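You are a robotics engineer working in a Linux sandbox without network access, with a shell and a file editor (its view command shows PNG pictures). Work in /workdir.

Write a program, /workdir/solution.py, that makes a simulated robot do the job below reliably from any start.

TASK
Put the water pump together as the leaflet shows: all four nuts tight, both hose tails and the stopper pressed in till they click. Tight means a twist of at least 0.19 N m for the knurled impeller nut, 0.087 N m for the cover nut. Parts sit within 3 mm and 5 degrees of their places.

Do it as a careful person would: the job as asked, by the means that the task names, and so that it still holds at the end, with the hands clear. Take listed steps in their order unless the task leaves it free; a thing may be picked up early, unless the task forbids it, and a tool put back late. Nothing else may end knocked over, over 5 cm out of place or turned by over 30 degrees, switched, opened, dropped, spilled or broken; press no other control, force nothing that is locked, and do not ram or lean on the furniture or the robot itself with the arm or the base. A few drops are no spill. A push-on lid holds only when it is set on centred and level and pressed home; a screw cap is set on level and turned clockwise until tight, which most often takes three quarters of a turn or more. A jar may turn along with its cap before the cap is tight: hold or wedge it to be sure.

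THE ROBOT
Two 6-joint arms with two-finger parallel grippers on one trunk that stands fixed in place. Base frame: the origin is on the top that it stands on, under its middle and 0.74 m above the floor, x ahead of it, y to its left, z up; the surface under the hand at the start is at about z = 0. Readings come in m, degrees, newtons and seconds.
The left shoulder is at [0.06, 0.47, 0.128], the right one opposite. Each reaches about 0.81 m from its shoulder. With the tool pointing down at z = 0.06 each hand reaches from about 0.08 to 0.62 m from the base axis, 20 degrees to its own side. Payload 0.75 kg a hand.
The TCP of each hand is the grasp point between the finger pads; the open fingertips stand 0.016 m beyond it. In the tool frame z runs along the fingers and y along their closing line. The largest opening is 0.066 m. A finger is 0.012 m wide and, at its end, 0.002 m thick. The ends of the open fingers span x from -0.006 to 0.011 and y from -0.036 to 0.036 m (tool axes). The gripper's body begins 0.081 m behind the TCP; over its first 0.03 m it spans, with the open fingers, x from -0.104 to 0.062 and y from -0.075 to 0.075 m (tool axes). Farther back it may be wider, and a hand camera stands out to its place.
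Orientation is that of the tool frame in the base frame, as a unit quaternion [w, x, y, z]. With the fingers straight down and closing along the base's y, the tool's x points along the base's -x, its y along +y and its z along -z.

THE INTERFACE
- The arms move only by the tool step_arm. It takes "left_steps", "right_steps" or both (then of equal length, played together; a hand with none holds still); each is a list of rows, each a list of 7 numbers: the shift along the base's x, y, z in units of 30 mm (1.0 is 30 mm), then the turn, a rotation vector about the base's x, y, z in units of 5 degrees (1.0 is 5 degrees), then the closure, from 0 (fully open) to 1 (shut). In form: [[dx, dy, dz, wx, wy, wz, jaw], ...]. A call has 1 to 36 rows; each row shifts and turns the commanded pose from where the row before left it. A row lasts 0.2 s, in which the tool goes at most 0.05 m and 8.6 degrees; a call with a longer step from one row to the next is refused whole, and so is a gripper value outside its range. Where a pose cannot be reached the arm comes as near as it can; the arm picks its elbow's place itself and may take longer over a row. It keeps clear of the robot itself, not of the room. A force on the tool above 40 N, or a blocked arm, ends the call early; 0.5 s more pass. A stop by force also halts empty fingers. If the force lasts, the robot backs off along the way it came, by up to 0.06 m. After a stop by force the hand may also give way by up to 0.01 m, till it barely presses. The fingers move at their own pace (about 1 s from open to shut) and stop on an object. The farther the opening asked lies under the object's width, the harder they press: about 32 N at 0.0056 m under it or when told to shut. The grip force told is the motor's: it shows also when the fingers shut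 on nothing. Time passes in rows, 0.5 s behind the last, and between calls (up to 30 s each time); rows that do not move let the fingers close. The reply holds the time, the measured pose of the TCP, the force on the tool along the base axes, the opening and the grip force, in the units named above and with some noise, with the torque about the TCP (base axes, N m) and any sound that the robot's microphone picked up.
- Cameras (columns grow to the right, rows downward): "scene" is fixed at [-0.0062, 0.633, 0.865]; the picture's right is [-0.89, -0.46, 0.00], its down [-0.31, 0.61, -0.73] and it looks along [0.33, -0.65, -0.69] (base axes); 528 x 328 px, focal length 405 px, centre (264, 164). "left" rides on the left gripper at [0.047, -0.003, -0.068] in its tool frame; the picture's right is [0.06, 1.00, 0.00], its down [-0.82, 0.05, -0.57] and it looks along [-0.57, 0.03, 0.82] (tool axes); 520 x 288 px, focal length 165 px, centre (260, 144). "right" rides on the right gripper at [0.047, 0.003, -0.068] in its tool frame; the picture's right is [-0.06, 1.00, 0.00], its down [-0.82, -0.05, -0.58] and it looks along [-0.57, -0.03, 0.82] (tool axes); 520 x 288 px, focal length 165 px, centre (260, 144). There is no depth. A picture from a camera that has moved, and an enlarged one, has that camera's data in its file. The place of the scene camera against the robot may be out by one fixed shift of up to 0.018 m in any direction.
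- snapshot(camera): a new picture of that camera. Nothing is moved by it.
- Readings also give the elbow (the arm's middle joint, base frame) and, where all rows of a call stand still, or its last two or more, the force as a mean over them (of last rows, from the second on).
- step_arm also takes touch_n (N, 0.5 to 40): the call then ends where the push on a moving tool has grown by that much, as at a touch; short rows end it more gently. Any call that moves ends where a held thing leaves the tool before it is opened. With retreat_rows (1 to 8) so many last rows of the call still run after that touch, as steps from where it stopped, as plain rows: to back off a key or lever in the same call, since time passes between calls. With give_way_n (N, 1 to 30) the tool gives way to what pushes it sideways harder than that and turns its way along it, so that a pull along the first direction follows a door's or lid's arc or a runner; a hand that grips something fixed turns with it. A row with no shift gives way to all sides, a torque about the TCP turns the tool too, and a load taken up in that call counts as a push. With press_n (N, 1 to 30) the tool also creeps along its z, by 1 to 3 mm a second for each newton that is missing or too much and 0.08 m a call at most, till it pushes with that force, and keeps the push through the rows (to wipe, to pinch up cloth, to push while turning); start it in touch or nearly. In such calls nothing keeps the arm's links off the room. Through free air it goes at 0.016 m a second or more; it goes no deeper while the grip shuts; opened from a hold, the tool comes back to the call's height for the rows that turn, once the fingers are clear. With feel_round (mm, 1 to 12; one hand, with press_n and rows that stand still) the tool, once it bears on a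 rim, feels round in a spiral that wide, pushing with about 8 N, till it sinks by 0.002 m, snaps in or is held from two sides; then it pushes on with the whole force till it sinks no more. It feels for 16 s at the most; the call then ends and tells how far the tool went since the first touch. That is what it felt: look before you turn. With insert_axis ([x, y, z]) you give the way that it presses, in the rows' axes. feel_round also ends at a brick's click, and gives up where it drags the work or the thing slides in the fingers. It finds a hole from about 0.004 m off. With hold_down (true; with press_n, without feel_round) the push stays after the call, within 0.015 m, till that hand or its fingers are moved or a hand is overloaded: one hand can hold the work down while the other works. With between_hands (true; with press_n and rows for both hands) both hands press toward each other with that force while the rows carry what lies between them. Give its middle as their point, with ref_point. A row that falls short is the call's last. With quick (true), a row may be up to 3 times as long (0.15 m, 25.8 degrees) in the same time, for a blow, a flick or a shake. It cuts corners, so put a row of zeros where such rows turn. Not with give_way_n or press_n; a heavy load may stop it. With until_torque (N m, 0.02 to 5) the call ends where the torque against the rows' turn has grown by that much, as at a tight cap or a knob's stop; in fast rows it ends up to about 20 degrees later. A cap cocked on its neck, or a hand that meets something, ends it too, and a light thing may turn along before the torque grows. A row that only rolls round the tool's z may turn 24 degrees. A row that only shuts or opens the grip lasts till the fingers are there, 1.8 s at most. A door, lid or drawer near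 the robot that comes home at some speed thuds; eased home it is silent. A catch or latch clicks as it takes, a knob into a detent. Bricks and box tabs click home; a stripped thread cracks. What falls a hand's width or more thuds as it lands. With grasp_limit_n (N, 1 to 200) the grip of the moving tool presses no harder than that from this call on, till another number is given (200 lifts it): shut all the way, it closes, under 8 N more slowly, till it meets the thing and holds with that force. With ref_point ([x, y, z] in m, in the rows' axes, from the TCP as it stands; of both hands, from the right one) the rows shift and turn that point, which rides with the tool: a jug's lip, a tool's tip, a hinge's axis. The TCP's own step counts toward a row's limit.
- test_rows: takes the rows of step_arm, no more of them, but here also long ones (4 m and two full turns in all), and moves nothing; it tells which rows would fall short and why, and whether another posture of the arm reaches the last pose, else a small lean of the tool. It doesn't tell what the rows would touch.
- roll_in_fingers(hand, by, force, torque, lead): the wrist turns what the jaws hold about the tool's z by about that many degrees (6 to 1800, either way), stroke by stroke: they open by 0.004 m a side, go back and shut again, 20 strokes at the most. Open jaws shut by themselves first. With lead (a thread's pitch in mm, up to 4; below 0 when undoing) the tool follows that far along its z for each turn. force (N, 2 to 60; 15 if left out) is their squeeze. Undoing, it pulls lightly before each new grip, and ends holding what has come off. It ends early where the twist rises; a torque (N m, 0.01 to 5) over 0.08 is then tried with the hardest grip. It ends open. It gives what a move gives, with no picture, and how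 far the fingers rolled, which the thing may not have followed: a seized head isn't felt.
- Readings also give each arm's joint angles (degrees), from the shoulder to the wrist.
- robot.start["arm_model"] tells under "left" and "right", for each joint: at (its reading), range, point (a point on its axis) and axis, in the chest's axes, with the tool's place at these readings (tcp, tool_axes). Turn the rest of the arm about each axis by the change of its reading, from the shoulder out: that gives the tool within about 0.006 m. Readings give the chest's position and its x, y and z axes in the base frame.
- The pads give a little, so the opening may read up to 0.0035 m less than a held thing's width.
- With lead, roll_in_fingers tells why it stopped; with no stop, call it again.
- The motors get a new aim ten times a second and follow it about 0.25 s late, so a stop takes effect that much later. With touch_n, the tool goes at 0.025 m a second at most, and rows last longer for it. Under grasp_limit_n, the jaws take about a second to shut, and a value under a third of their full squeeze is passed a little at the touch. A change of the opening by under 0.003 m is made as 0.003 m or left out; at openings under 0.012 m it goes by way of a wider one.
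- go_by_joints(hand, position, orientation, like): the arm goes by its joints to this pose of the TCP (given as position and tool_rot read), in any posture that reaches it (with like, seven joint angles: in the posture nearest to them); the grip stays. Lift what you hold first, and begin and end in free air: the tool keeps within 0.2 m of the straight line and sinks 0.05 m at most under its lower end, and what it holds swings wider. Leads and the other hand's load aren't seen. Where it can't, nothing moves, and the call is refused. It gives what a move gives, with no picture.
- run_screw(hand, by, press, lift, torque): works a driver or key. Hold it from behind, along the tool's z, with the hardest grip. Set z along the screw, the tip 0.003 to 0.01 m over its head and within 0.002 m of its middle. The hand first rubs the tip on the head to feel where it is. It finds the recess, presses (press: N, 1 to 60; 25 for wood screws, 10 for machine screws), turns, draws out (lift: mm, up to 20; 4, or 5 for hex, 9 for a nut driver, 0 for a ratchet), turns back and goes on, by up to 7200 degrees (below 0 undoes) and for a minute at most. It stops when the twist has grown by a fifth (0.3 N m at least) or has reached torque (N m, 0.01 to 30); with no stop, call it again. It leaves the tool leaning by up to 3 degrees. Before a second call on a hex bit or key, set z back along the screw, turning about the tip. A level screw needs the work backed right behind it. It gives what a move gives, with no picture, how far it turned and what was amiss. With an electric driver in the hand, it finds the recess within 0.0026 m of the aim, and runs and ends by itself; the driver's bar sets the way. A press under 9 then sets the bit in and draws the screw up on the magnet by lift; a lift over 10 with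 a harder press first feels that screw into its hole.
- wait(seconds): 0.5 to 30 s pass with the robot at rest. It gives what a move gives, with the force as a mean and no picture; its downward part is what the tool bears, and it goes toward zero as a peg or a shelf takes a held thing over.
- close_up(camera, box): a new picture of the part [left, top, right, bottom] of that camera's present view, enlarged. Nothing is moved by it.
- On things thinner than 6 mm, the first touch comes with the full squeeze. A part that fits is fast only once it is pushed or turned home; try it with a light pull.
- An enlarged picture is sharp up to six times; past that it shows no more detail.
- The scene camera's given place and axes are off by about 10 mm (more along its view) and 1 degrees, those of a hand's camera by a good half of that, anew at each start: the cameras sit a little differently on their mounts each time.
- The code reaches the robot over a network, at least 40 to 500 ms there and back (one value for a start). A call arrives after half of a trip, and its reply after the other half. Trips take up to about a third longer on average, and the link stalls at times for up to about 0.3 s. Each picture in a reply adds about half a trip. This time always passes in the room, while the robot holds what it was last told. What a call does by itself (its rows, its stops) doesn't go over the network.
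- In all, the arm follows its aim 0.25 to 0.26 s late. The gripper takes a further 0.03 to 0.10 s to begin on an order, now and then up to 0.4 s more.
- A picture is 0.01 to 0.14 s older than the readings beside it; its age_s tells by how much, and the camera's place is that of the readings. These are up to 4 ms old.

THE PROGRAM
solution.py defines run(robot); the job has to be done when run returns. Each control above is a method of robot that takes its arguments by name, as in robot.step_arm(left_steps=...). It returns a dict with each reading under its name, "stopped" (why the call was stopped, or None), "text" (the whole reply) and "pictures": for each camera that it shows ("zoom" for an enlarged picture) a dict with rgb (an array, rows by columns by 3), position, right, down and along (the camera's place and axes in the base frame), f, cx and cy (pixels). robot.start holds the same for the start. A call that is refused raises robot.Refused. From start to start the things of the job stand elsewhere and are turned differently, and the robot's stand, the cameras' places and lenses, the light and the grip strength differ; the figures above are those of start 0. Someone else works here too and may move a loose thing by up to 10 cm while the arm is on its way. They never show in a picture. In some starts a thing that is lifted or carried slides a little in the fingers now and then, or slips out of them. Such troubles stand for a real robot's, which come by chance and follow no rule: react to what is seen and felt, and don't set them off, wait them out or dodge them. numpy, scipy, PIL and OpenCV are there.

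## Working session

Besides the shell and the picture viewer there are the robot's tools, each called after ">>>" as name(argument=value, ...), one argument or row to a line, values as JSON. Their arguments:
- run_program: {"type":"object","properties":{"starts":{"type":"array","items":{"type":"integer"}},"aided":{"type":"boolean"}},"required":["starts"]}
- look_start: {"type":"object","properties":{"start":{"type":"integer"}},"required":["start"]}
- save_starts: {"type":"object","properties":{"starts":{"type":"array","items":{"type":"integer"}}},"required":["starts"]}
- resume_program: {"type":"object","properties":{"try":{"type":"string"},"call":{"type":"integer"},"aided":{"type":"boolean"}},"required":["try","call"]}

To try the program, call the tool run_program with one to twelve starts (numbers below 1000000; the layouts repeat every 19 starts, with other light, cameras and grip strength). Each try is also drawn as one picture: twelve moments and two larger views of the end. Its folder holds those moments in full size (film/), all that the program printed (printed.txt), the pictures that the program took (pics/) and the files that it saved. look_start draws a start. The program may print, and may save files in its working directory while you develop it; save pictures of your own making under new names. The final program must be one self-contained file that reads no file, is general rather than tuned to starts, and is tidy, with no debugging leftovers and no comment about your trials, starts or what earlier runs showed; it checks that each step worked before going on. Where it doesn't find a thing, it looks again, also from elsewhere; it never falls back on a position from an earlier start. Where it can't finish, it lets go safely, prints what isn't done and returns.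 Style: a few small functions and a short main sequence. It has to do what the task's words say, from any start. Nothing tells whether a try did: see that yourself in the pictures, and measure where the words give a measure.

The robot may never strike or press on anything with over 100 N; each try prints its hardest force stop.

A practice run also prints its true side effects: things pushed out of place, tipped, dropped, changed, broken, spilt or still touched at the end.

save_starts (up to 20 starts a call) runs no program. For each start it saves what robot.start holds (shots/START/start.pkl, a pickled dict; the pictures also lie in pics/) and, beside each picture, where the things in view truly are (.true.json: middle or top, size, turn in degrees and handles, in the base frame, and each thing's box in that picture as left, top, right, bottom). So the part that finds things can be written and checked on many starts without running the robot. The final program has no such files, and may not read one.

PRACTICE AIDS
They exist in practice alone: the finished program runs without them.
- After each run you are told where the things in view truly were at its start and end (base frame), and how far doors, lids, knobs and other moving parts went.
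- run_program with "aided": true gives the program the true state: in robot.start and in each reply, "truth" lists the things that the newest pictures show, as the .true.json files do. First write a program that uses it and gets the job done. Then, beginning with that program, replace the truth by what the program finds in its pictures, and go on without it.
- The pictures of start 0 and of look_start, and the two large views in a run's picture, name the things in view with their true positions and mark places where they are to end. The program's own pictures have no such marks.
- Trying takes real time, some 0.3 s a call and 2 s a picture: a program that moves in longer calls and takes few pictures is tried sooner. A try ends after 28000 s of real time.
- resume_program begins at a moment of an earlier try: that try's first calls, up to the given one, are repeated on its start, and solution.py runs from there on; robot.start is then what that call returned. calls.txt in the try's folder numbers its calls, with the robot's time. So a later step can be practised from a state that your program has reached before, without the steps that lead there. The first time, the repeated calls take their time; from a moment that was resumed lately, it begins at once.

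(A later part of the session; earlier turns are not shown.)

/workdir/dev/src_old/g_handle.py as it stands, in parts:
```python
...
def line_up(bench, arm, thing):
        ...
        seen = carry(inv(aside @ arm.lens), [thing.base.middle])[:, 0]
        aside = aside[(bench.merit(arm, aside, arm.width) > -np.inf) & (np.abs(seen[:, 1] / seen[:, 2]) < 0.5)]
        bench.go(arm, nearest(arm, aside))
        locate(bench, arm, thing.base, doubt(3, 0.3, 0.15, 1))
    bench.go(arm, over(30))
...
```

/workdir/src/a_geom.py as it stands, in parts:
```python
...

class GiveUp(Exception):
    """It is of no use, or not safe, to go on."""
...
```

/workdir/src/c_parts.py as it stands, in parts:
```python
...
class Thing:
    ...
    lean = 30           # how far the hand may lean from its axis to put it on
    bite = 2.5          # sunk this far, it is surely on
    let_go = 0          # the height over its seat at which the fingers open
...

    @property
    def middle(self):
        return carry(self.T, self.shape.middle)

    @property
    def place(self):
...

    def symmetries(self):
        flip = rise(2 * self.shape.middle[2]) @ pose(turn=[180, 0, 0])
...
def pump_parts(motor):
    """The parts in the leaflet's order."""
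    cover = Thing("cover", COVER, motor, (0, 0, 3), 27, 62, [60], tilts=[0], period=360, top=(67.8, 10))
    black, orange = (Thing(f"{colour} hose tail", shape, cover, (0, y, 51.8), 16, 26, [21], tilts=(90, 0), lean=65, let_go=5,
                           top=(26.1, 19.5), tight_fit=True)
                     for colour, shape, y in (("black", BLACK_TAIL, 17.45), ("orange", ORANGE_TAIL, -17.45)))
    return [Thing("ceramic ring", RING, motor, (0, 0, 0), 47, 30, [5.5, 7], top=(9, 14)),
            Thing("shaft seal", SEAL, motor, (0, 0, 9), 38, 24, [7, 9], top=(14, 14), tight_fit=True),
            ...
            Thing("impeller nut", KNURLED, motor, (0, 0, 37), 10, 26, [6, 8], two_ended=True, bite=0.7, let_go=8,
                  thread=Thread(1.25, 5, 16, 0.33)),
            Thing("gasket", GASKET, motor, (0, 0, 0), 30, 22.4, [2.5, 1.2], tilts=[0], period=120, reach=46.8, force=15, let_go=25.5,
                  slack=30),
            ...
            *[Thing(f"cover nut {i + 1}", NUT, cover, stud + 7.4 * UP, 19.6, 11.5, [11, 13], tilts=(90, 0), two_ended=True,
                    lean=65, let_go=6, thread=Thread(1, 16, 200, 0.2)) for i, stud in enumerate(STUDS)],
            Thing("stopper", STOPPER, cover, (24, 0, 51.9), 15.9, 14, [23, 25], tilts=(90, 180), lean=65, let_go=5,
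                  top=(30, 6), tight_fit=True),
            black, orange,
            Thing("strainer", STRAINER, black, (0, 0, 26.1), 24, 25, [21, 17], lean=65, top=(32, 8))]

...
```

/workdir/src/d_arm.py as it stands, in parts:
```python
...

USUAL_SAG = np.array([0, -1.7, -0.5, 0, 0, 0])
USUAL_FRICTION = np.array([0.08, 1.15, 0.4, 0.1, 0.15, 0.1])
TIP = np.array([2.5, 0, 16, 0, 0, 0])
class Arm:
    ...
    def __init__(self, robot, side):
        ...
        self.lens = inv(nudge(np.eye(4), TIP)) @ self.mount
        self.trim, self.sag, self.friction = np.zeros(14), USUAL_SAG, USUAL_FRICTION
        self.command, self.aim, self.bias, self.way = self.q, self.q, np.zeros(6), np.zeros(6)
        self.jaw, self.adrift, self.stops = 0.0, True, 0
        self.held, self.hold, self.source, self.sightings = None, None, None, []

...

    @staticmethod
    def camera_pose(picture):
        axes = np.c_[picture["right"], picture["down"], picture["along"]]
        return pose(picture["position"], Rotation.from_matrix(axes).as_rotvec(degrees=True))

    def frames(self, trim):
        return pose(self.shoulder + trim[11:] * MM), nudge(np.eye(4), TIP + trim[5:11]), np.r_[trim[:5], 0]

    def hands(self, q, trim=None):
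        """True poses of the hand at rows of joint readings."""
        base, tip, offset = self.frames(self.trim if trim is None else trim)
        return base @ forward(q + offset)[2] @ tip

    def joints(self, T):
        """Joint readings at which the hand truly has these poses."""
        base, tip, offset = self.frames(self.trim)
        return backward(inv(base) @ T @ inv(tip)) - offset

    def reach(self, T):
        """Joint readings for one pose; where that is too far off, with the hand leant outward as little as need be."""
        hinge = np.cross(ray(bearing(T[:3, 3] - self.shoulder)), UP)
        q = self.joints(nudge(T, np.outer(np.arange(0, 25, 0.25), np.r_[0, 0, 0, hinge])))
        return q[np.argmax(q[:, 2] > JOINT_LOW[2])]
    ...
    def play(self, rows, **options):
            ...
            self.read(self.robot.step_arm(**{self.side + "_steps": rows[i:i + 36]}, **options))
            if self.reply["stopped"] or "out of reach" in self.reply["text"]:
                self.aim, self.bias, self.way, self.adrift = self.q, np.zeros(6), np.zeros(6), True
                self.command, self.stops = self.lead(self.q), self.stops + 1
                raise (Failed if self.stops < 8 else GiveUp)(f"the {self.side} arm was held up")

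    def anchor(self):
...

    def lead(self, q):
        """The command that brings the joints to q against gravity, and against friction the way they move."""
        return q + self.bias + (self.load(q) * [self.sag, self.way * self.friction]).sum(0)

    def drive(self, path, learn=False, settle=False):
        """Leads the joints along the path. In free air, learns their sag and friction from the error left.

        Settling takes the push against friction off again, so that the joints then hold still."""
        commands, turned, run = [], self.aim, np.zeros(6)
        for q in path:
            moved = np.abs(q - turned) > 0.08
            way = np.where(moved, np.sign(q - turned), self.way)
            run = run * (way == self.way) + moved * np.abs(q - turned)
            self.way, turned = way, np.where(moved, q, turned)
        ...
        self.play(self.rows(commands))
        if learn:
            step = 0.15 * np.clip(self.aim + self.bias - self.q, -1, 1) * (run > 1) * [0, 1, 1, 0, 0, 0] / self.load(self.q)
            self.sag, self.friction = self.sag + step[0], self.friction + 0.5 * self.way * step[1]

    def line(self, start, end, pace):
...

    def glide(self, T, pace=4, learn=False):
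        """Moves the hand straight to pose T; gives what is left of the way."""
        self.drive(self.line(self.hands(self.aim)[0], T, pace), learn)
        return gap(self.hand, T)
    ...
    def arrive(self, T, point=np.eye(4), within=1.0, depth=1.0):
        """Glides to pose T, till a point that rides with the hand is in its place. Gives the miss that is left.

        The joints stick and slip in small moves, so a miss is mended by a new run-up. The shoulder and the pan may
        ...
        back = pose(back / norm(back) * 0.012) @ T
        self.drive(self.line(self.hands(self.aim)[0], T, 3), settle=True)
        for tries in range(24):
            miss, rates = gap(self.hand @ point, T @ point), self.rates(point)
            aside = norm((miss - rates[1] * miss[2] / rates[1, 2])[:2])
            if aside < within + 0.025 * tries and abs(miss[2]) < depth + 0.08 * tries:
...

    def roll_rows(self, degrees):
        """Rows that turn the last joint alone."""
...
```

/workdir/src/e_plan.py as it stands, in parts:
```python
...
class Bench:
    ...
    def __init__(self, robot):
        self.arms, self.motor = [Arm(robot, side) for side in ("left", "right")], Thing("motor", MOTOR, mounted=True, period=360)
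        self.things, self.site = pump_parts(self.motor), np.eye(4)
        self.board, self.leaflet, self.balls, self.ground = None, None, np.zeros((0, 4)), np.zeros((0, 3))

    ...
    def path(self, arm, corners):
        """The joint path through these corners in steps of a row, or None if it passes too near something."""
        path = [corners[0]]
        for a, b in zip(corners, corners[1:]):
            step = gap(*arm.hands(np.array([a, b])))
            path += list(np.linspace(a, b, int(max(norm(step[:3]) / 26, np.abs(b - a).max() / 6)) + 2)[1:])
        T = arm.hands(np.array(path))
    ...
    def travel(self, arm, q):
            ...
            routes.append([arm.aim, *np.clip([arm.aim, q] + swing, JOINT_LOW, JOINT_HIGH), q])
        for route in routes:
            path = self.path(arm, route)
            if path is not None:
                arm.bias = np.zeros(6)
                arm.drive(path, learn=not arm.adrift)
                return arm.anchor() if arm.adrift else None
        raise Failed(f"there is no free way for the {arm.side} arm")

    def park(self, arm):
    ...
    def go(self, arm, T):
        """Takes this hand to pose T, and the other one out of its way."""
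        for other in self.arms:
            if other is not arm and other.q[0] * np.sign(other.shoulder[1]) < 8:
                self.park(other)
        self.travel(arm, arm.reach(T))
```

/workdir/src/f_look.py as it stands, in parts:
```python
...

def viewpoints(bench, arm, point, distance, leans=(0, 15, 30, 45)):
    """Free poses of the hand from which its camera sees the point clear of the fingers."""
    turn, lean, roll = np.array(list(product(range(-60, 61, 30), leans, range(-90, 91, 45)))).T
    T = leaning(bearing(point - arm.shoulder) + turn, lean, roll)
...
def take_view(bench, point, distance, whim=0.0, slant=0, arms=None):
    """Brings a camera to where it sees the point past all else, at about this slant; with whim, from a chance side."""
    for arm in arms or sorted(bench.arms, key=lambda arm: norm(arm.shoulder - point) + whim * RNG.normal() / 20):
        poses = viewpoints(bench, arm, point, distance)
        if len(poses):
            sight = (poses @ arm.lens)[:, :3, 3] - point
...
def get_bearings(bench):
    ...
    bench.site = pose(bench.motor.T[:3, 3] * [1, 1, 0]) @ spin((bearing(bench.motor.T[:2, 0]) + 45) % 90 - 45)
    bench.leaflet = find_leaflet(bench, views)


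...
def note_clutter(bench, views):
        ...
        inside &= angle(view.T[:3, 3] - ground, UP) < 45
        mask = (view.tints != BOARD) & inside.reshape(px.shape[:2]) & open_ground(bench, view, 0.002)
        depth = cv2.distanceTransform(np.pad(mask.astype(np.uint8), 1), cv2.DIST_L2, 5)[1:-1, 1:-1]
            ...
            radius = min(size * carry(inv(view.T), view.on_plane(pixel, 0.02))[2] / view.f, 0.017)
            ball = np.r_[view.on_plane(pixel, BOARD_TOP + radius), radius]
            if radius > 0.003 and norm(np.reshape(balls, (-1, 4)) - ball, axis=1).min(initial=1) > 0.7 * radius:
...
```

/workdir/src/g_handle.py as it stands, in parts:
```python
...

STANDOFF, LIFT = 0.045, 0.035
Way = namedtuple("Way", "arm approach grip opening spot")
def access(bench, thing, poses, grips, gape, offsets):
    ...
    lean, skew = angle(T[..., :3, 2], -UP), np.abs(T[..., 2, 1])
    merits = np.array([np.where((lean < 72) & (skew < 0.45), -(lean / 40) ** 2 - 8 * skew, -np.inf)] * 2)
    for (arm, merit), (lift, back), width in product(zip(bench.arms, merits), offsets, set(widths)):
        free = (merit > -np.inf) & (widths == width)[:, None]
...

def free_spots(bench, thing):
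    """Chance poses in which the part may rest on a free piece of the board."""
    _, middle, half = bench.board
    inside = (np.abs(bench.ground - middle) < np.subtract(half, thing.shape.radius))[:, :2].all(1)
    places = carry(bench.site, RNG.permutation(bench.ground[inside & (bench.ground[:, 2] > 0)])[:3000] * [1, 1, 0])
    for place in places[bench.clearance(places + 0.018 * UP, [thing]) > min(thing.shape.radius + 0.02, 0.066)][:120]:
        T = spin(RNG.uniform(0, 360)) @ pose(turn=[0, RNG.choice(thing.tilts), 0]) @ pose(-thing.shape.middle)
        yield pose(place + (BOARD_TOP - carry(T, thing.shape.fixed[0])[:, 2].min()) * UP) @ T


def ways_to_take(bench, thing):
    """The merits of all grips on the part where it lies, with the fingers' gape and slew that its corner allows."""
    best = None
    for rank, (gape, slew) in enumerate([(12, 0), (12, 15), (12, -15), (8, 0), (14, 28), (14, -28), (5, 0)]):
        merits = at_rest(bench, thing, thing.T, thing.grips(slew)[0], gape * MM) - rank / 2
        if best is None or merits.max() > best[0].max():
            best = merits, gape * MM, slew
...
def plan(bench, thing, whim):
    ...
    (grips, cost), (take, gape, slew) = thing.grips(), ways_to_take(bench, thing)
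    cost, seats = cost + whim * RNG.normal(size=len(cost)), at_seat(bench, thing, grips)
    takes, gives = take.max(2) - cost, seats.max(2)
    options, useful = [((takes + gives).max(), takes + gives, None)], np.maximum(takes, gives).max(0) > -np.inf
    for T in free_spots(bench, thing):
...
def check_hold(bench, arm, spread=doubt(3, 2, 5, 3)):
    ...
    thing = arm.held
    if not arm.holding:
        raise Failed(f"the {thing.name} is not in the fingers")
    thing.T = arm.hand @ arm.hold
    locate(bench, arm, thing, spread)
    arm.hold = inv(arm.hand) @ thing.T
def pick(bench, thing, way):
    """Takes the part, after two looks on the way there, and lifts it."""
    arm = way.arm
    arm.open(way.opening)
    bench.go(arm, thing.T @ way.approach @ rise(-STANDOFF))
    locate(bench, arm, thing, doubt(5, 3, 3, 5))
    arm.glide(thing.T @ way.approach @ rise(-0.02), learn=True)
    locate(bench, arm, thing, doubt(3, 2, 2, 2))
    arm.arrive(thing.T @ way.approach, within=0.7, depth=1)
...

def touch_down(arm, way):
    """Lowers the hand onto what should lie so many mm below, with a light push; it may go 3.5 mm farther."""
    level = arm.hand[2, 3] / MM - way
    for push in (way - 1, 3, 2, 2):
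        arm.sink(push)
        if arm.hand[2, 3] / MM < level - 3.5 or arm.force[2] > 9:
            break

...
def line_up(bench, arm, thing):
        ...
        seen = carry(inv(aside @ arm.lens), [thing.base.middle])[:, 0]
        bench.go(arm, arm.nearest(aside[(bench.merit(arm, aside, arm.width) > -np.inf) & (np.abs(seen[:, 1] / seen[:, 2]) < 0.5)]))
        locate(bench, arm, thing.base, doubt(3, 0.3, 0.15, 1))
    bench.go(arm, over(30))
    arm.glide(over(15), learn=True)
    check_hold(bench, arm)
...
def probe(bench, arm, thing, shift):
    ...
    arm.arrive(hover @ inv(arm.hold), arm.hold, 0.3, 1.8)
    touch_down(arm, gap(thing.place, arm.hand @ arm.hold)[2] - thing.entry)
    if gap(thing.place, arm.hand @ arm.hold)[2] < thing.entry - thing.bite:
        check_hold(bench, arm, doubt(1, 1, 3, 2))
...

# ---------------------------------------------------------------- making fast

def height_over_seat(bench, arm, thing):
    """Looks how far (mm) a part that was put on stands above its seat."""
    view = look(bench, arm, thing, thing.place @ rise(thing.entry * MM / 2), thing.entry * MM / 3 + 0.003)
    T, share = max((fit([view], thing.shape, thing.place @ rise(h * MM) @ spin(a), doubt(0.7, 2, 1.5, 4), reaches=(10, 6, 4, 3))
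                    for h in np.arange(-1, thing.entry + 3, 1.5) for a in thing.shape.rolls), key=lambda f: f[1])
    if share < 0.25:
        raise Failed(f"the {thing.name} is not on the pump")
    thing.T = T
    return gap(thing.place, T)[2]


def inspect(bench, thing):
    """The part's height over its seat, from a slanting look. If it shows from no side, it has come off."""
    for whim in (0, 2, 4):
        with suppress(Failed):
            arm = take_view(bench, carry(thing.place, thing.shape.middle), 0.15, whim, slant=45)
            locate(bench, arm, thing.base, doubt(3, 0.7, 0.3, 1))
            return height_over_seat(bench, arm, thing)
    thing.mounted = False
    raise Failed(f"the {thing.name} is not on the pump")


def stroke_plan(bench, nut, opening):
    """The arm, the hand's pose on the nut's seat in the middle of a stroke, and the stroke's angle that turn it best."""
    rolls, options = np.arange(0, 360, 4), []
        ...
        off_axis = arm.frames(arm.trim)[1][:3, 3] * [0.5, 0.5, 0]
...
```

```bash
cd /workdir && rm -rf /tmp/src_044 && cp -r src /tmp/src_044 && cat > /tmp/e.py <<'E'
exec(open('dev/sub.py').read())
# ---- arm
sub('''USUAL_SAG = np.array([0, -1.7, -0.5, 0, 0, 0])
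USUAL_FRICTION = np.array([0.08, 1.15, 0.4, 0.1, 0.15, 0.1])''','''SAG = np.array([0, -2.1, -0.4, 0, 0, 0])
FRICTION = np.array([0.08, 1.3, 0.58, 0.1, 0.15, 0.1])''')
sub('''        self.trim, self.sag, self.friction = np.zeros(14), USUAL_SAG, USUAL_FRICTION
        self.command, self.aim, self.bias, self.way = self.q, self.q, np.zeros(6), np.zeros(6)
        self.jaw, self.adrift, self.stops = 0.0, True, 0
''','''        self.command, self.aim, self.bias, self.way = self.q, self.q, np.zeros(6), np.zeros(6)
        self.trim, self.other, self.jaw, self.adrift, self.clicks = np.zeros(14), None, 0.0, True, 0
''')
sub('''            if self.reply["stopped"] or "out of reach" in self.reply["text"]:
                self.aim, self.bias, self.way, self.adrift = self.q, np.zeros(6), np.zeros(6), True
                self.command, self.stops = self.lead(self.q), self.stops + 1
                raise (Failed if self.stops < 8 else GiveUp)(f"the {self.side} arm was held up")
''','''            self.clicks += "click" in str(self.reply.get("heard"))
            if self.reply["stopped"] or "out of reach" in self.reply["text"]:
                for arm in (self, self.other):
                    arm.read(self.reply)
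                    arm.aim, arm.bias, arm.way, arm.adrift = arm.q, np.zeros(6), np.zeros(6), True
                    arm.command = arm.lead(arm.q)
                if any(word in str(self.reply["stopped"]) for word in ("force", "blocked")):
                    raise HeldUp(f"the {self.side} arm was held up")
                raise Failed(f"the {self.side} hand lost its hold or fell short")
''')
sub('''class GiveUp(Exception):''','''class HeldUp(Failed):
    """A force ended a move."""


class GiveUp(Exception):''')
sub('''    @staticmethod
    def load(q):
        """How the joints' sag and friction scale: the shoulder's grow as the arm stretches."""
        elbow, wrist, T = forward(q)
        lever = np.hypot(*(0.4 * elbow + 0.6 * wrist + 0.6 * T[:, :3, 3])[0, :2])
        return np.array([[1, lever, 1, 1, 1, 1], [1, lever + 0.3, 1, 1, 1, 1]])

    def lead(self, q):
        """The command that brings the joints to q against gravity, and against friction the way they move."""
        return q + self.bias + (self.load(q) * [self.sag, self.way * self.friction]).sum(0)

    def drive(self, path, learn=False, settle=False):
        """Leads the joints along the path. In free air, learns their sag and friction from the error left.

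        Settling takes the push against friction off again, so that the joints then hold still."""
        commands, turned, run = [], self.aim, np.zeros(6)
        for q in path:
            moved = np.abs(q - turned) > 0.08
            way = np.where(moved, np.sign(q - turned), self.way)
            run = run * (way == self.way) + moved * np.abs(q - turned)
            self.way, turned = way, np.where(moved, q, turned)
''','''    def lead(self, q):
        """The command that brings the joints to q against gravity, and against friction the way they move."""
        elbow, wrist, T = forward(q)
        lever = np.hypot(*(0.4 * elbow + 0.6 * wrist + 0.6 * T[:, :3, 3])[0, :2])
        return q + self.bias + SAG * [1, lever, 1, 1, 1, 1] + self.way * FRICTION * [1, lever + 0.3, 1, 1, 1, 1]

    def drive(self, path, settle=False):
        """Leads the joints along the path. Settling takes the push against friction off again, so that they hold still."""
        commands, turned = [], self.aim
        for q in path:
            moved = np.abs(q - turned) > 0.08
            self.way, turned = np.where(moved, np.sign(q - turned), self.way), np.where(moved, q, turned)
''')
sub('''        if learn:
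            step = 0.15 * np.clip(self.aim + self.bias - self.q, -1, 1) * (run > 1) * [0, 1, 1, 0, 0, 0] / self.load(self.q)
            self.sag, self.friction = self.sag + step[0], self.friction + 0.5 * self.way * step[1]
''','')
sub('def glide(self, T, pace=4, learn=False):','def glide(self, T, pace=4):')
sub('T, pace), learn)','T, pace))')
sub('''is in its place. Gives the miss that is left.
''','''is in its place.
''')
sub('''                break
            outer =''','''                return
            if tries > 7 and norm(miss[:3]) > 7:
                break
            outer =''')
sub('''settle=True)
        return gap(self.hand @ point, T @ point)
''','''settle=True)
        if norm(gap(self.hand @ point, T @ point)[:3]) > 3.5:
            raise Failed(f"the {self.side} hand does not get to its place")
''')
# ---- bench
sub('''        self.things, self.site = pump_parts(self.motor), np.eye(4)
''','''        self.arms[0].other, self.arms[1].other = self.arms[::-1]
        self.things, self.site, self.bumps = pump_parts(self.motor), np.eye(4), 0
''')
sub('''        path = [corners[0]]
''','''        path, pace = [corners[0]], 0.55 if arm.held else 1
''')
sub('int(max(norm(step[:3]) / 26, np.abs(b - a).max() / 6)) + 2','int(max(norm(step[:3]) / 26, np.abs(b - a).max() / 6) / pace) + 2')
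sub('''        for route in routes:
            path = self.path(arm, route)
            if path is not None:
                arm.bias = np.zeros(6)
                arm.drive(path, learn=not arm.adrift)
                return arm.anchor() if arm.adrift else None
        raise Failed(f"there is no free way for the {arm.side} arm")
''','''        path = next((path for route in routes if (path := self.path(arm, route)) is not None), None)
        if path is None:
            raise Failed(f"there is no free way for the {arm.side} arm")
        arm.bias = np.zeros(6)
        try:
            arm.drive(path)
        except HeldUp as trouble:
            self.bumps += 1
            raise (Failed if self.bumps < 6 else GiveUp)(trouble)
        if arm.adrift or np.any(np.abs(arm.aim - arm.q) > [0.6, 1.5, 1.5, 0.6, 0.8, 0.6]):
            arm.anchor()
''')
sub('''        for other in self.arms:
            if other is not arm and other.q[0] * np.sign(other.shoulder[1]) < 8:
                self.park(other)
''','''        if arm.other.q[0] * np.sign(arm.other.shoulder[1]) < 8:
            self.park(arm.other)
''')
# ---- looking
sub('leans=(0, 15, 30, 45)):','leans=range(-30, 46, 15)):')
sub('leans, range(-90, 91, 45)','leans, range(-135, 136, 45)')
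sub('''    for arm in arms or sorted(bench.arms, key=lambda arm: norm(arm.shoulder - point) + whim * RNG.normal() / 20):
        poses = viewpoints(bench, arm, point, distance)
''','''    arms = arms or sorted(bench.arms, key=lambda arm: norm(arm.shoulder - point) + whim * RNG.normal() / 20)
    for farther, arm in product((0, 0.03, 0.07), arms):
        poses = viewpoints(bench, arm, point, distance + farther)
''')
sub('''    bench.leaflet = find_leaflet(bench, views)
''','''    views += [look_down(bench, carry(bench.site, [0.13, y, 0.06]), 1, 0.3, slant=25) for y in (0.27, -0.27)]
    bench.leaflet = find_leaflet(bench, views)
''')
sub('mask = (view.tints != BOARD) & inside','mask = ~np.isin(view.tints, (BOARD, RED)) & inside')
sub('ball = np.r_[view.on_plane(pixel, BOARD_TOP + radius), radius]','ball = np.r_[view.on_plane(pixel, BOARD_TOP + max(radius, 0.01)), radius]')
# ---- parts
sub('''    bite = 2.5 ''','''    stretch = 0.7       # up to how far from a shoulder (m) it is easily borne
    bite = 2.5 ''')
sub('''tilts=[0], period=360, top=(67.8, 10))
    black, orange = (Thing(f"{colour} hose tail", shape, cover, (0, y, 51.8), 16, 26, [21], tilts=(90, 0), lean=65, let_go=5,
                           top=(26.1, 19.5), tight_fit=True)
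                     for colour, shape, y in (("black", BLACK_TAIL, 17.45), ("orange", ORANGE_TAIL, -17.45)))
''','''tilts=[0], period=360, stretch=0.51, top=(67.8, 10))
''')
sub('''            black, orange,
            Thing("strainer", STRAINER, black, (0, 0, 26.1),''','''            *[Thing(f"{colour} hose tail", shape, cover, (0, y, 51.8), 16, 26, [21], tilts=(90, 0), lean=65, let_go=5,
                    top=(26.1, 19.5), tight_fit=True)
              for colour, shape, y in (("black", BLACK_TAIL, 17.45), ("orange", ORANGE_TAIL, -17.45))],
            Thing("strainer", STRAINER, cover, (0, 17.45, 77.9),''')
sub('[2.5, 1.2], tilts','[1.2], tilts')
sub('thread=Thread(1.25, 5, 16, 0.33))','thread=Thread(1.25, 5, 16, 0.31), slack=1.6)')
sub('thread=Thread(1, 16, 200, 0.2))','thread=Thread(1, 16, 200, 0.18), slack=0.9)')
# ---- handling
sub('''    merits = np.array([np.where((lean < 72) & (skew < 0.45), -(lean / 40) ** 2 - 8 * skew, -np.inf)] * 2)
''','''    strain = np.array([norm(T[..., :2, 3] - arm.shoulder[:2], axis=-1) - thing.stretch for arm in bench.arms]).clip(0) / 0.025
    merits = np.where((lean < 72) & (skew < 0.45), -(lean / 40) ** 2 - 8 * skew, -np.inf) - strain ** 2
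''')
sub('''    arm.glide(thing.T @ way.approach @ rise(-0.02), learn=True)
''','''    arm.arrive(thing.T @ way.approach @ rise(-0.02), within=(arm.width - thing.span(way.grip)) / 4 / MM, depth=4)
''')
sub('''    for push in (way - 1, 3, 2, 2):
        arm.sink(push)
        if arm.hand[2, 3] / MM < level - 3.5 or arm.force[2] > 9:
''','''    for push, force in zip((way - 1, 3, 2, 2, 2, 2, 2), (9, 9, 9, 6, 5, 4, 3)):
        arm.sink(push)
        if arm.hand[2, 3] / MM < level - beyond or arm.force[2] > force:
''')
sub('''def touch_down(arm, way):
    """Lowers the hand onto what should lie so many mm below, with a light push; it may go 3.5 mm farther."""''','''def touch_down(arm, way, beyond=3.5):
    """Lowers the hand onto what should lie so many mm below, with a light push, or till it is well beyond that."""''')
sub('''[2] - thing.entry)
''','''[2] - thing.entry, thing.bite + 1)
''')
sub('arm.glide(over(15), learn=True)','arm.glide(over(15))')
sub('''        bench.go(arm, arm.nearest(aside[(bench.merit(arm, aside, arm.width) > -np.inf) & (np.abs(seen[:, 1] / seen[:, 2]) < 0.5)]))
''','''        aside = aside[(bench.merit(arm, aside, arm.width) > -np.inf) & (np.abs(seen[:, 1] / seen[:, 2]) < 0.5)]
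        bench.go(arm, min(aside, key=lambda T: norm(T[:3, 3] - arm.shoulder)))
''')
E
python3 /tmp/e.py; grep -h "height_over_seat [lr]" runs/044_*/trace.txt | sed -E 's/.*height_over_seat . //; s/ \[.*//; s/nut [123]/nut/' | awk '{v=$NF; $NF=""; a[$0]=a[$0]" "v} END{for(k in a) print k":"a[k]}' | sed 's/0\././g' | cut -c1-220; grep -h "height_over_seat [lr]" runs/044_*/trace.txt | sed -E 's/.*height_over_seat . //; s/nut [123]/nut/; s/ [01]\.[0-9]+ \[/|/; s/\].*//' | awk -F'|' '{split($2,x," "); a[$1]=a[$1]" "x[3]} END{for(k in a) print k":"a[k]}' | cut -c1-220
```

```text
impeller nut : .75 .68 .78 .76 .82 .74 .68 .74 .80 .73 .77 .86 .69 .77 .82 .72 .77 .84 .71 .74 .82 .69 .77 .76 .71 .73
impeller : .69 .64 .69 .68 .70 .65
cover nut : .38 .34 .33 .38 .40 .33 .31 .86 .80 .87 .73 .80 .70 .87 .73 .26 .43 .71 .70 .27 .94 .78 .72 .72 .89 .72 .93 .83 .70 .85 .32 .85 .49 .88 .66 .64 .85 .84 .85 .84
shaft seal : .36 .47 .74 .73 .71 .37 .46 .72 .72 .72 .34 .31 .65 .81 .77 .74 .74 .77 .77 .77 .72 .74 .83 .77 .77 .78 .77 .34 .32 .72 .72 .74
gasket : .89 .89 .91 .91 .94 .86 .89
cover : .82 .77 .75 .81 .82
ceramic ring : .85 .84 .84 .85 .85 .85 .79 .85
gasket: -0.1 0.3 -0.4 -0.5 0.1 0.7 0.
ceramic ring: -0.7 -0.7 -0.7 -0.8 -0.7 -0.7 -0.9 -1.
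impeller nut: 8.5 8.4 1.1 0.8 0.4 8.6 8.3 1.2 8.4 8.3 0.7 7.6 8. 1. 7.5 8.5 0.9 8. 8.2 0.8 8.3 8.3 0.9 8.4 8.1 0.9
shaft seal: 24.3 25.2 -0.4 -0.3 -0.4 24. 25.3 -0.3 -0.1 -0.4 23.1 25.5 -0.5 24.6 24.9 -0.3 0.3 -0.5 24.4 24.8 -0.6 25.3 25.2 -0.2 15.4 15.5 -0.3 25.3 22.8 -0.3 -0.5 -0.4
cover: 0.2 0.1 0.9 0.1 0.2
impeller: -1.2 -1.4 -0.4 -1. -1.1 -1.2
cover nut: -1.1 -1.1 -1.1 -1.2 -1.1 1.6 -1.1 5.5 5.6 5.2 5.5 0.5 -0.1 -0.5 6.4 6.7 6.9 6.5 6.6 0.2 5.2 4.8 3. 2.1 5.8 5.8 5.3 5.4 1.4 0.9 21.6 0.2 0. 5.6 5.1 -0. 6. 5.7 5.9 5.6
```

```bash
cd /workdir && grep -h "height_over_seat . shaft" runs/044_start{39,40,41,48}/trace.txt | grep -E " 0\.[34]. \[" | cut -c1-130; cat dev/pics.py; n=$(grep -h "height_over_seat . shaft" runs/044_start41/trace.txt | head -3 | awk '{print $1}'); python3 dev/pics.py 41 3 0.8 $n
```

```text
 260   height_over_seat l shaft seal 0.36 [-0.2 -0.2 24.3  1.   0.3] true[0 0 0] tilt 8/0
 265   height_over_seat l shaft seal 0.47 [ 0.1 -0.4 25.2  4.1  0.8] true[-1  1 -1] tilt 8/4
 501   height_over_seat r shaft seal 0.37 [ 0.1  0.6 24.  -2.4  1.2] true[4 2 1] tilt 9/2
 506   height_over_seat r shaft seal 0.46 [ 0.3  0.1 25.3 -1.1  4.1] true[ 4  2 -1] tilt 9/4
 250   height_over_seat l shaft seal 0.34 [-0.2  0.2 23.1  0.5 -1.3] true[ 0 -5  2] tilt 11/1
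 255   height_over_seat l shaft seal 0.31 [-0.   0.2 25.5  0.4  2.2] true[-1 -5  0] tilt 11/2
 304   height_over_seat r shaft seal 0.34 [ 0.4 -0.2 25.3 -1.7  1.4] true[-3 -1  0] tilt 10/2
 309   height_over_seat r shaft seal 0.32 [ 0.2  0.1 22.8 -0.3  1. ] true[-2 -1  2] tilt 10/0
# usage: pics.py run cols scale n1 n2 ... (a-b ranges); suffix r = raw
import sys
exec(open('/workdir/dev/off.py').read())
S=shots(sys.argv[1]); ims=[]
for a in sys.argv[4:]:
    raw=a.endswith('r'); a=a.rstrip('r'); lo,hi=map(int,a.split('-')) if '-' in a else (int(a),int(a))
    for n in S:
        if lo<=n<=hi:
            v=S[n]; F=sorted(v.rec['fits'].items(),key=lambda f:-f[1][1])[:1]
            ims.append(label(draw(v,[] if raw else [(globals()[k],T) for k,(T,s) in F]),f"{n} {v.rec['side'][0]} {v.rec['tag']}"))
sheet(ims,int(sys.argv[2]),sc=float(sys.argv[3])); print(len(ims))
3
```

View /tmp/v.png

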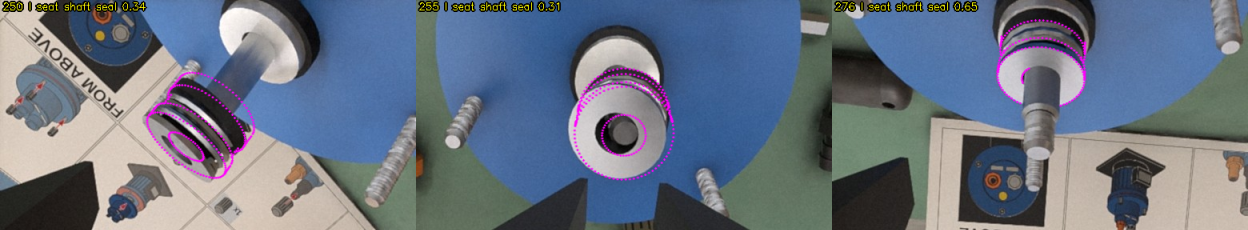

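```bash
cd /workdir && cat > /tmp/e.py <<'E'
exec(open('dev/sub.py').read())
s=open('src/g_handle.py').read()
s=s[:s.index('# ---------------------------------------------------------------- making fast')]+'''# ---------------------------------------------------------------- making fast

def see_on_seat(bench, arm, thing):
    """Looks how a part that was put on stands over its seat; it may be cocked."""
    view = look(bench, arm, thing, thing.place @ rise(thing.entry * MM / 2), thing.entry * MM / 3 + 0.003)
    T, share = max((fit([view], thing.shape, thing.place @ rise(h * MM) @ spin(a), doubt(0.7, 2, 1.5, 4), reaches=(10, 6, 4, 3))
                    for h in np.arange(-1, thing.entry + 3, 1.5) for a in thing.shape.rolls), key=lambda f: f[1])
    if share < 0.55:
        T, share = best_fit([view], thing.shape, T, doubt(1.5, 2, 9, 4), tries=40, reaches=(10, 6, 4, 3))
    if share < 0.52:
        raise Failed(f"the {thing.name} is not on the pump")
    thing.T = T


def inspect(bench, thing):
    """Takes a slanting look at a part that was put on. If it shows from no side, it has come off."""
    for whim in (0, 2, 3, 4):
        arm = take_view(bench, carry(thing.place, thing.shape.middle), 0.15, whim, slant=45)
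        with suppress(Failed):
            locate(bench, arm, thing.base, doubt(3, 0.7, 0.3, 1))
            return see_on_seat(bench, arm, thing)
    thing.mounted = False
    raise Failed(f"the {thing.name} is not on the pump")


def close_in(bench, arm, thing, hand):
    """Brings the hand, given in the part's frame, over a part that was put on. Gives its pose for the part when home."""
    bench.go(arm, thing.place @ rise(thing.height * MM + 0.045) @ hand)
    locate(bench, arm, thing.base, doubt(2, 0.7, 0.3, 1))
    arm.arrive(thing.place @ rise(thing.height * MM + 0.03) @ hand, depth=4)
    with suppress(Failed):
        see_on_seat(bench, arm, thing)
    return pose((thing.middle - carry(thing.place, thing.shape.middle)) * [1, 1, 0]) @ thing.place @ hand


def stroke_plan(bench, nut):
    """The arm, the hand's pose on the nut in the middle of a stroke, and the stroke's angle that turn it best."""
    rolls, options = np.arange(0, 360, 4), []
    for arm, (heading, lean) in product(bench.arms, [(0, 0), *product(range(0, 360, 30), (5, 10, 15, 20))]):
        off_axis = arm.frames(arm.trim)[1][:3, 3] * [0.5, 0.5, 0]
        T = rise(nut.thread.height * MM) @ leaning(heading, lean, rolls) @ pose(off_axis + [0, 0, 0.003])
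        merit = bench.merit(arm, nut.place @ T, nut.width + PLAY, [nut])
        for half in range(4, 9):
            worst = np.min([np.roll(merit, i) for i in range(-half, half + 1)], 0)
            options.append((worst.max() + min(half, 6) + half / 5 - lean / 5, arm, T[worst.argmax()], 8 * half))
    best = max(options, key=lambda option: option[0])
    if best[0] == -np.inf:
        raise Failed(f"no hand has room to turn the {nut.name}")
    return best[1:]


def turn(arm, nut, rows, force):
    """Plays rows that end with the nut in the fingers; gives the twist."""
    arm.play(rows, grasp_limit_n=force)
    if arm.width < 0.7 * nut.width:
        raise Failed(f"the fingers have slipped off the {nut.name}")
    return arm.twist


def new_grip(arm, nut, back):
    return arm.jaw_row(nut.width + PLAY) + arm.level_rows() + arm.roll_rows(-back) + arm.jaw_row(0)


def tighten(arm, nut, stroke):
    """Turns the nut on in small steps with the hardest grip; tells whether three strokes have met its twist."""
    turned, firm = stroke, []
    while len(firm) < 20 and sum(firm[-4:]) < 3:
        twists = [turn(arm, nut, new_grip(arm, nut, turned) + arm.roll_rows(8), 200)]
        while len(twists) < stroke / 8 and twists[-1] < 1.35 * nut.thread.twist:
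            twists.append(turn(arm, nut, arm.roll_rows(8), 200))
        turned = 8 * len(twists)
        firm.append(max(twists) > nut.thread.twist)
    arm.play(arm.jaw_row(nut.width + PLAY) + arm.roll_rows(stroke / 2 - turned))
    return sum(firm[-4:]) >= 3


def screw(bench, nut):
    """Runs a nut that stands on its thread down by short strokes; tells whether it then got tight."""
    arm, middle, stroke = stroke_plan(bench, nut)
    arm.open(nut.width + 0.015)
    home = close_in(bench, arm, nut, middle)
    arm.open(nut.width + PLAY + 0.002)
    arm.arrive(home, within=0.7)
    arm.play(arm.roll_rows(stroke / 2))
    for _ in range(int(nut.height / nut.thread.pitch * 360 / stroke)):
        turn(arm, nut, new_grip(arm, nut, stroke) + arm.roll_rows(stroke), nut.thread.grip)
    tight = tighten(arm, nut, stroke)
    arm.glide(rise(0.035) @ home, 5)
    return tight


def press_plan(bench, thing):
    """The arm, and the pose of its fingertips on the part, that press it most squarely."""
    top, opening = np.multiply(thing.top, MM)
    heading, lean = np.array(list(product(range(0, 360, 15), (0, 8, -8, 16, -16, 24, -24, 32, -32)))).T
    tips = rise(top) @ leaning(heading, lean) @ pose(np.outer(-4 * np.sign(lean), [MM, 0, 0]))
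    merits = [sum(bench.merit(arm, thing.place @ rise(h) @ tips, opening, [thing, bench.motor]) for h in (0, thing.height * MM + 0.04))
              - np.abs(lean) / 4 for arm in bench.arms]
    if np.max(merits) == -np.inf:
        raise Failed(f"no hand has room to press the {thing.name}")
    which, best = np.unravel_index(np.argmax(merits), np.shape(merits))
    return bench.arms[which], tips[best]


def press(bench, thing):
    """Pushes a part home with the fingertips, giving way sideways; tells whether it clicked or the push was firm."""
    arm, tips = press_plan(bench, thing)
    arm.open(thing.top[1] * MM)
    home = close_in(bench, arm, thing, tips)
    aim, force, clicks = (thing.height + 4) * UP, np.zeros(3), arm.clicks
    arm.arrive(pose(aim * MM) @ home, within=0.8, depth=2.5)
    with suppress(HeldUp):
        while force[2] < 33 and aim[2] > -35 and arm.clicks == clicks:
            aim += np.r_[0.12 * force[:2] * (force[2] > 10), -np.clip((35 - force[2]) / 3.5, 1, 6)]
            arm.glide(pose(aim * MM) @ home, 2)
            force = arm.force
    arm.glide(rise(thing.height * MM + 0.035) @ home, 3)
    return aim[2] > -35


def secure(bench, thing):
    """Screws or presses a part that was put on till it sits on its seat, and fast if it has to be."""
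    fast = not (thing.thread or thing.tight_fit)
    for tries in range(5):
        inspect(bench, thing)
        if fast and thing.height < thing.slack + 0.3 * max(tries - 1, 0):
            return
        fast = (screw if thing.thread else press)(bench, thing)
    raise Failed(f"the {thing.name} does not go home")

'''
open('src/g_handle.py','w').write(s)
sub('STANDOFF, LIFT = 0.045, 0.035','STANDOFF, LIFT, PLAY = 0.045, 0.035, 0.005')
sub('''    def symmetries(self):''','''    @property
    def height(self):
        return gap(self.place, self.T)[2]

    def symmetries(self):''')
sub('''    def roll_rows(self, degrees):''','''    def level_rows(self):
        """A row in which the shoulder works the hand back to the height of its aim, from where the work has drawn it."""
        error = np.eye(6)[1] * gap(self.hand, self.hands(self.aim)[0])[2] / self.rates(np.eye(4))[1, 2]
        self.bias = np.clip(self.bias + 0.3 * error, -1.5, 1.5)
        return self.rows([self.lead(self.aim) + np.clip(2.5 * error, -1, 1.5)])

    def roll_rows(self, degrees):''')
# relay spots on the bare table too
s=open('src/g_handle.py').read()
a,b=s.index('def free_spots'),s.index('def ways_to_take')
s=s[:a]+'''def free_spots(bench, thing):
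    """Chance poses in which the part may rest on a free piece of board or table; half of them lie between the arms."""
    (_, middle, half), radius = bench.board, thing.shape.radius
    over_edge = (np.abs(bench.ground - middle) - half)[:, :2].max(1)
    ground = RNG.permutation(bench.ground[over_edge * bench.ground[:, 2] < -0.9 * radius])[:6000]
    places = carry(bench.site, np.c_[ground[:, :2], (ground[:, 2] > 0) * BOARD_TOP])
    places = places[(bench.clearance(places + 0.018 * UP, [thing]) > min(radius + 0.02, 0.066)) & (np.abs(places[:, 1]) < 0.5)]
    shared = places[np.argsort(np.max([norm(places - arm.shoulder, axis=1) for arm in bench.arms], 0))]
    for place in np.reshape(list(zip(shared[:240:4], places)), (-1, 3)):
        T = spin(RNG.uniform(0, 360)) @ pose(turn=[0, RNG.choice(thing.tilts), 0]) @ pose(-thing.shape.middle)
        yield pose(place - carry(T, thing.shape.fixed[0])[:, 2].min() * UP) @ T


'''+s[b:]
open('src/g_handle.py','w').write(s)
sub('''        merits = at_rest(bench, thing, thing.T, thing.grips(slew)[0], gape * MM) - rank / 2
''','''        grips, cost = thing.grips(slew)
        merits = at_rest(bench, thing, thing.T, grips, gape * MM) - cost[:, None] - rank / 2
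''')
sub('''    cost, seats = cost + whim * RNG.normal(size=len(cost)), at_seat(bench, thing, grips)
    takes, gives = take.max(2) - cost, seats.max(2)
''','''    seats = at_seat(bench, thing, grips)
    takes, gives = take.max(2) + whim * RNG.normal(size=len(cost)), seats.max(2)
''')
# main
sub('''    if not arm.holding:
        arm.held = None
''','''    if not arm.holding:
        if arm.held:
            arm.held.T, arm.held = arm.hand @ arm.hold, None
''')
s=open('src/h_main.py').read()
a,b=s.index('def install'),s.index('def run')
s=s[:a]+'''def install(bench, thing, troubles):
    """Fetches one part, puts it on and makes it fast; after a mishap, looks where it is and tries again."""
    near = bench.motor.middle
    for attempt in range(10):
        try:
            if not thing.mounted:
                find_again(bench, thing, near)
                put_on(bench, fetch(bench, thing, whim=min(attempt / 3, 2)), thing)
            return secure(bench, thing)
        except troubles as trouble:
            reason, slipped = trouble, any(arm.held and not arm.holding for arm in bench.arms)
            for arm in bench.arms:
                with suppress(troubles):
                    come_clear(bench, arm)
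            if slipped and norm(gap(thing.place, thing.T)[:2]) < 10:
                thing.mounted = True
            if not thing.mounted and thing.T is not None:
                near, thing.T, thing.score = thing.middle, None, 0
    raise Failed(reason)


'''+s[b:]
open('src/h_main.py','w').write(s)
sub('''    arm = way.arm
    arm.open(way.opening)
''','''    arm, way.arm.adrift = way.arm, True
    arm.open(way.opening)
''')
E
python3 /tmp/e.py && python3 dev/build.py final && cat > /tmp/a.py <<'E'
exec(open('dev/off.py').read())
import re
for s,pat in ((39,'seal|cover nut'),(41,'seal'),(48,'seal'),(40,'cover nut'),(45,'cover nut')):
    S=shots(str(s)); T=open(rundir(str(s))+'/trace.txt').read().split('\n')
    for l in T:
        m=re.match(r' *(\d+) +height_over_seat . (.*) (0\.[2-4]\d) \[',l)
        if m and re.search(pat,m[2]):
            v=S[int(m[1])]; k,(T0,sh)=list(v.rec['fits'].items())[0]; shape=globals()[k]
            T1,s1=best_fit([v],shape,T0,doubt(1.5,2,9,4),tries=40,reaches=(10,6,4,3))
            print(s,m[1],m[2],m[3],'%.2f'%s1,np.round(gap(T0,T1)[:5]))
E
OMP_NUM_THREADS=1 python3 /tmp/a.py
```

```text
1602 lines
39 260 shaft seal 0.36 0.73 [-0.  0.  0.  7. -1.]
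39 265 shaft seal 0.47 0.84 [-0.  0. -1.  4. -1.]
39 946 cover nut 1 0.38 0.37 [-0. -0. -0.  0.  0.]
39 961 cover nut 1 0.34 0.35 [-0.  0. -1.  7. -2.]
39 974 cover nut 1 0.33 0.33 [-0. -0.  0. -1.  1.]
39 989 cover nut 1 0.38 0.34 [-0. -0. -0. -0.  1.]
39 1004 cover nut 1 0.40 0.39 [-0. -0. -0. -1.  0.]
39 1018 cover nut 1 0.33 0.32 [-0. -1. -0.  3. -1.]
39 1038 cover nut 1 0.31 0.35 [-1.  0. -1.  1.  0.]
41 250 shaft seal 0.34 0.45 [-0. -1. -2.  0.  7.]
41 255 shaft seal 0.31 0.77 [-0.  0. -0.  3.  8.]
48 304 shaft seal 0.34 0.74 [-0. -0. -0. -4.  6.]
48 309 shaft seal 0.32 0.78 [-0. -1.  3. -5.  7.]
40 1118 cover nut 2 0.26 0.78 [ 1.  2. -1.  0. -1.]
40 1132 cover nut 2 0.43 0.81 [ 2.  1. -1.  1. -1.]
40 1165 cover nut 2 0.27 0.35 [-2.  2. -1. -4.  5.]
45 1273 cover nut 1 0.32 0.38 [-1. -1.  2.  1. -1.]
45 1377 cover nut 1 0.49 0.84 [-0. -1. -1. -1. -0.]
```

```bash
cd /workdir && for s in 39 40 41 45 47; do grep -h -E "height_over_seat . cover nut" runs/044_start$s/trace.txt | grep -E " 0\.[6-9]. \[" | sed -E 's/.*height_over_seat //; s/cover nut //; s/ true.*//; s/\[ */[/; s/ +/ /g' | awk '{printf "%s%s %s %s] ", $1,$2,$4,$5}'; echo; done; python3 dev/pics.py 47 3 0.8 661 709 710 713 851 852
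```

```text
l2 [0.5 -1.3] l2 [0.9 -1.3] 
r1 [0.1 0.1] r1 [0.7 -0.8] r1 [-0. 1.1] r1 [0.5 0.4] r1 [-0.1 0.7] r2 [0.2 1.3] r2 [0.1 1.3] r2 [-0. 1.2] 
l1 [1.4 0.6] l1 [1.2 -0.3] l1 [1.1 -0.4] l1 [1.1 -0.2] l2 [0.9 -0.7] l2 [0.7 -0.2] 
l1 [0.9 -1.1] l1 [0. -0.4] l1 [0.8 -1.1] l1 [0.3 -0.9] l1 [0.1 -1.2] 
l1 [0. -1.7] l1 [0.3 -1.1] l1 [0.1 -1.3] l2 [0.4 -1.1] l2 [-0.1 -1.7] l2 [0.4 -1.2] l2 [0.5 -1.3] 
6
```

View /tmp/v.png

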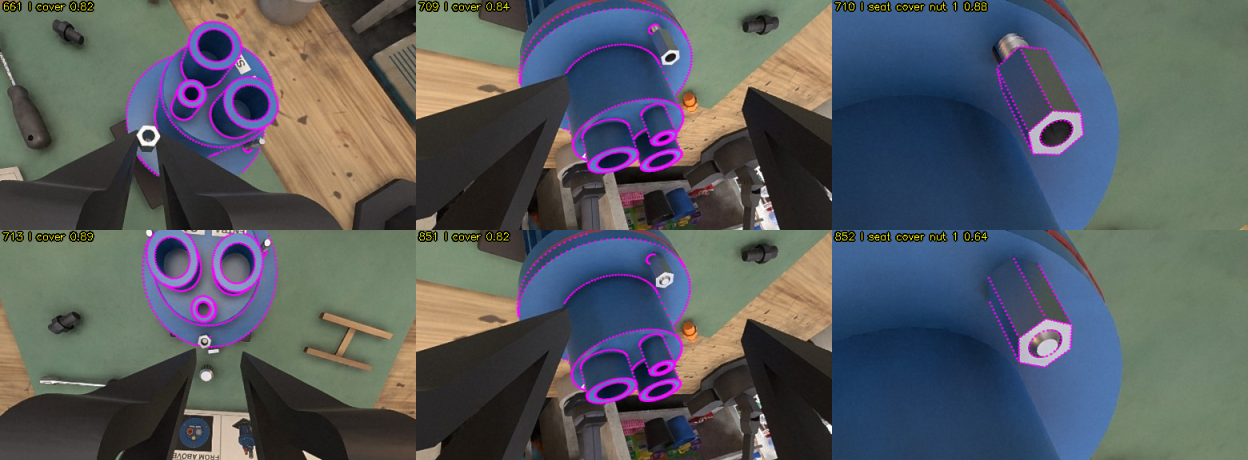

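```bash
cd /workdir && cat > /tmp/a.py <<'E'
exec(open('dev/off.py').read())
import re
ST=Shape(*[(x, y, 0, "3 7.4 metal ~, 3 26 metal ~, 2 27 metal, 0 27") for x, y, _ in STUDS])
ims=[]
for s in (47,40,45,41,39):
    S=shots(str(s)); T=open(rundir(str(s))+'/trace.txt').read().split('\n'); on=False; out=[]
    for l in T:
        if '#### cover nut 1' in l: on=True
        m=re.match(r' *(\d+) +sight (.) cover 24',l)
        if m and on and len(out)<6:
            v=S[int(m[1])]; T0,sh=v.rec['fits']['COVER']
            T2,s2=fit([v],COVER,T0,doubt(3,3,2,2),reaches=(6,4,3,3,3))
            v.screens=[x for x in v.screens if x[0] is not MOTOR]+[(COVER,T0)]
            T1,s1=best_fit([v],ST,T0,doubt(2,.01,.01,.01),tries=20,reaches=(6,4,3))
            out.append(f'{m[1]}{m[2]} {s1:.2f}{np.round(gap(T0,T1)[:2],1)} free{np.round(gap(T0,T2),1)}')
            if (s,int(m[1])) in((47,661),(47,713)): ims.append(draw(v,[(ST,T0)]))
    print(s,'\n   '.join(out))
sheet(ims,2,sc=1.3)
E
OMP_NUM_THREADS=1 python3 /tmp/a.py
```

```text
47 661l 0.92[ 0.3 -1.3] free[ 0.  -0.1 -0.  -0.  -0.   0. ]
   709l 0.11[-2.4  0.8] free[-0.1 -0.1 -0.  -0.1  0.   0.1]
   713l 0.93[ 0.2 -1.3] free[ 0.   0.1  0.1  0.1 -0.  -0. ]
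   851l 0.39[-2.3  0.8] free[-0.1 -0.  -0.  -0.   0.   0. ]
   893l 0.76[ 0. -1.] free[ 0.  -0.   0.  -0.  -0.1 -0. ]
   931l 0.71[1.1 1.4] free[ 0.  -0.1  0.  -0.  -0.   0.1]
40 834r 0.80[ 0.6 -0.5] free[-0.  -0.  -0.   0.  -0.   0.1]
   894r 0.69[ 1.  -0.9] free[ 0.   0.  -0.   0.  -0.1 -0. ]
   898r 0.46[-0.6 -2.6] free[-0.1  0.1  0.1  0.1  0.1  0. ]
   982r 0.70[-0.   1.2] free[-0.  -0.  -0.  -0.1 -0.   0.2]
   986r 0.74[-0.4  1.5] free[-0.1  0.   0.   0.   0.1  0. ]
   1057r 0.59[0.3 0. ] free[-0.1 -0.  -0.  -0.   0.   0. ]
45 1024r 0.65[ 1.1 -1. ] free[-0.   0.   0.1  0.1  0.2 -0. ]
   1043l 0.26[ 2.6 -0.5] free[-0.   0.1  0.   0.   0.   0. ]
   1047l 0.33[0.5 1.9] free[-0.   0.  -0.   0.  -0.   0.1]
   1212l 0.82[1.7 0.4] free[-0.1 -0.1 -0.  -0.   0.   0.2]
   1216l 1.00[ 1.  -0.7] free[-0.  0. -0.  0. -0.  0.]
   1272l 0.76[1.5 0.2] free[-0. -0. -0. -0.  0.  0.]
41 575r 0.72[ 2. -1.] free[ 0.  -0.   0.3  0.2  0.3 -0.1]
   609l 0.00[0. 0.] free[ 0.1 -0.2 -0.  -0.3 -0.1 -0. ]
   613l 0.87[ 0.9 -1. ] free[ 0.1  0.  -0.   0.  -0.   0. ]
   659l 0.43[-1.4 -0.1] free[-0.  -0.  -0.  -0.  -0.  -0.1]
   663l 0.86[ 0.9 -0.6] free[ 0.1  0.   0.   0.  -0.1  0. ]
   968l 0.78[ 0.8 -0.1] free[ 0.   0.1  0.   0.  -0.   0.1]
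39 788r 0.80[ 1.4 -1.2] free[ 0.1 -0.  -0.1 -0.1 -0.2 -0.2]
   945l 0.86[ 1.1 -0.5] free[-0.1 -0.  -0.  -0.   0.1  0. ]
   949l 0.84[ 0.8 -0.6] free[-0.1 -0.1  0.1 -0.1  0.  -0. ]
   960l 0.93[ 1.3 -0.4] free[-0. -0. -0.  0. -0. -0.]
   964l 0.96[ 0.9 -0.5] free[ 0.1 -0.  -0.  -0.1 -0.1 -0. ]
   973l 0.89[ 1.3 -0.5] free[-0. -0. -0.  0. -0. -0.]
```

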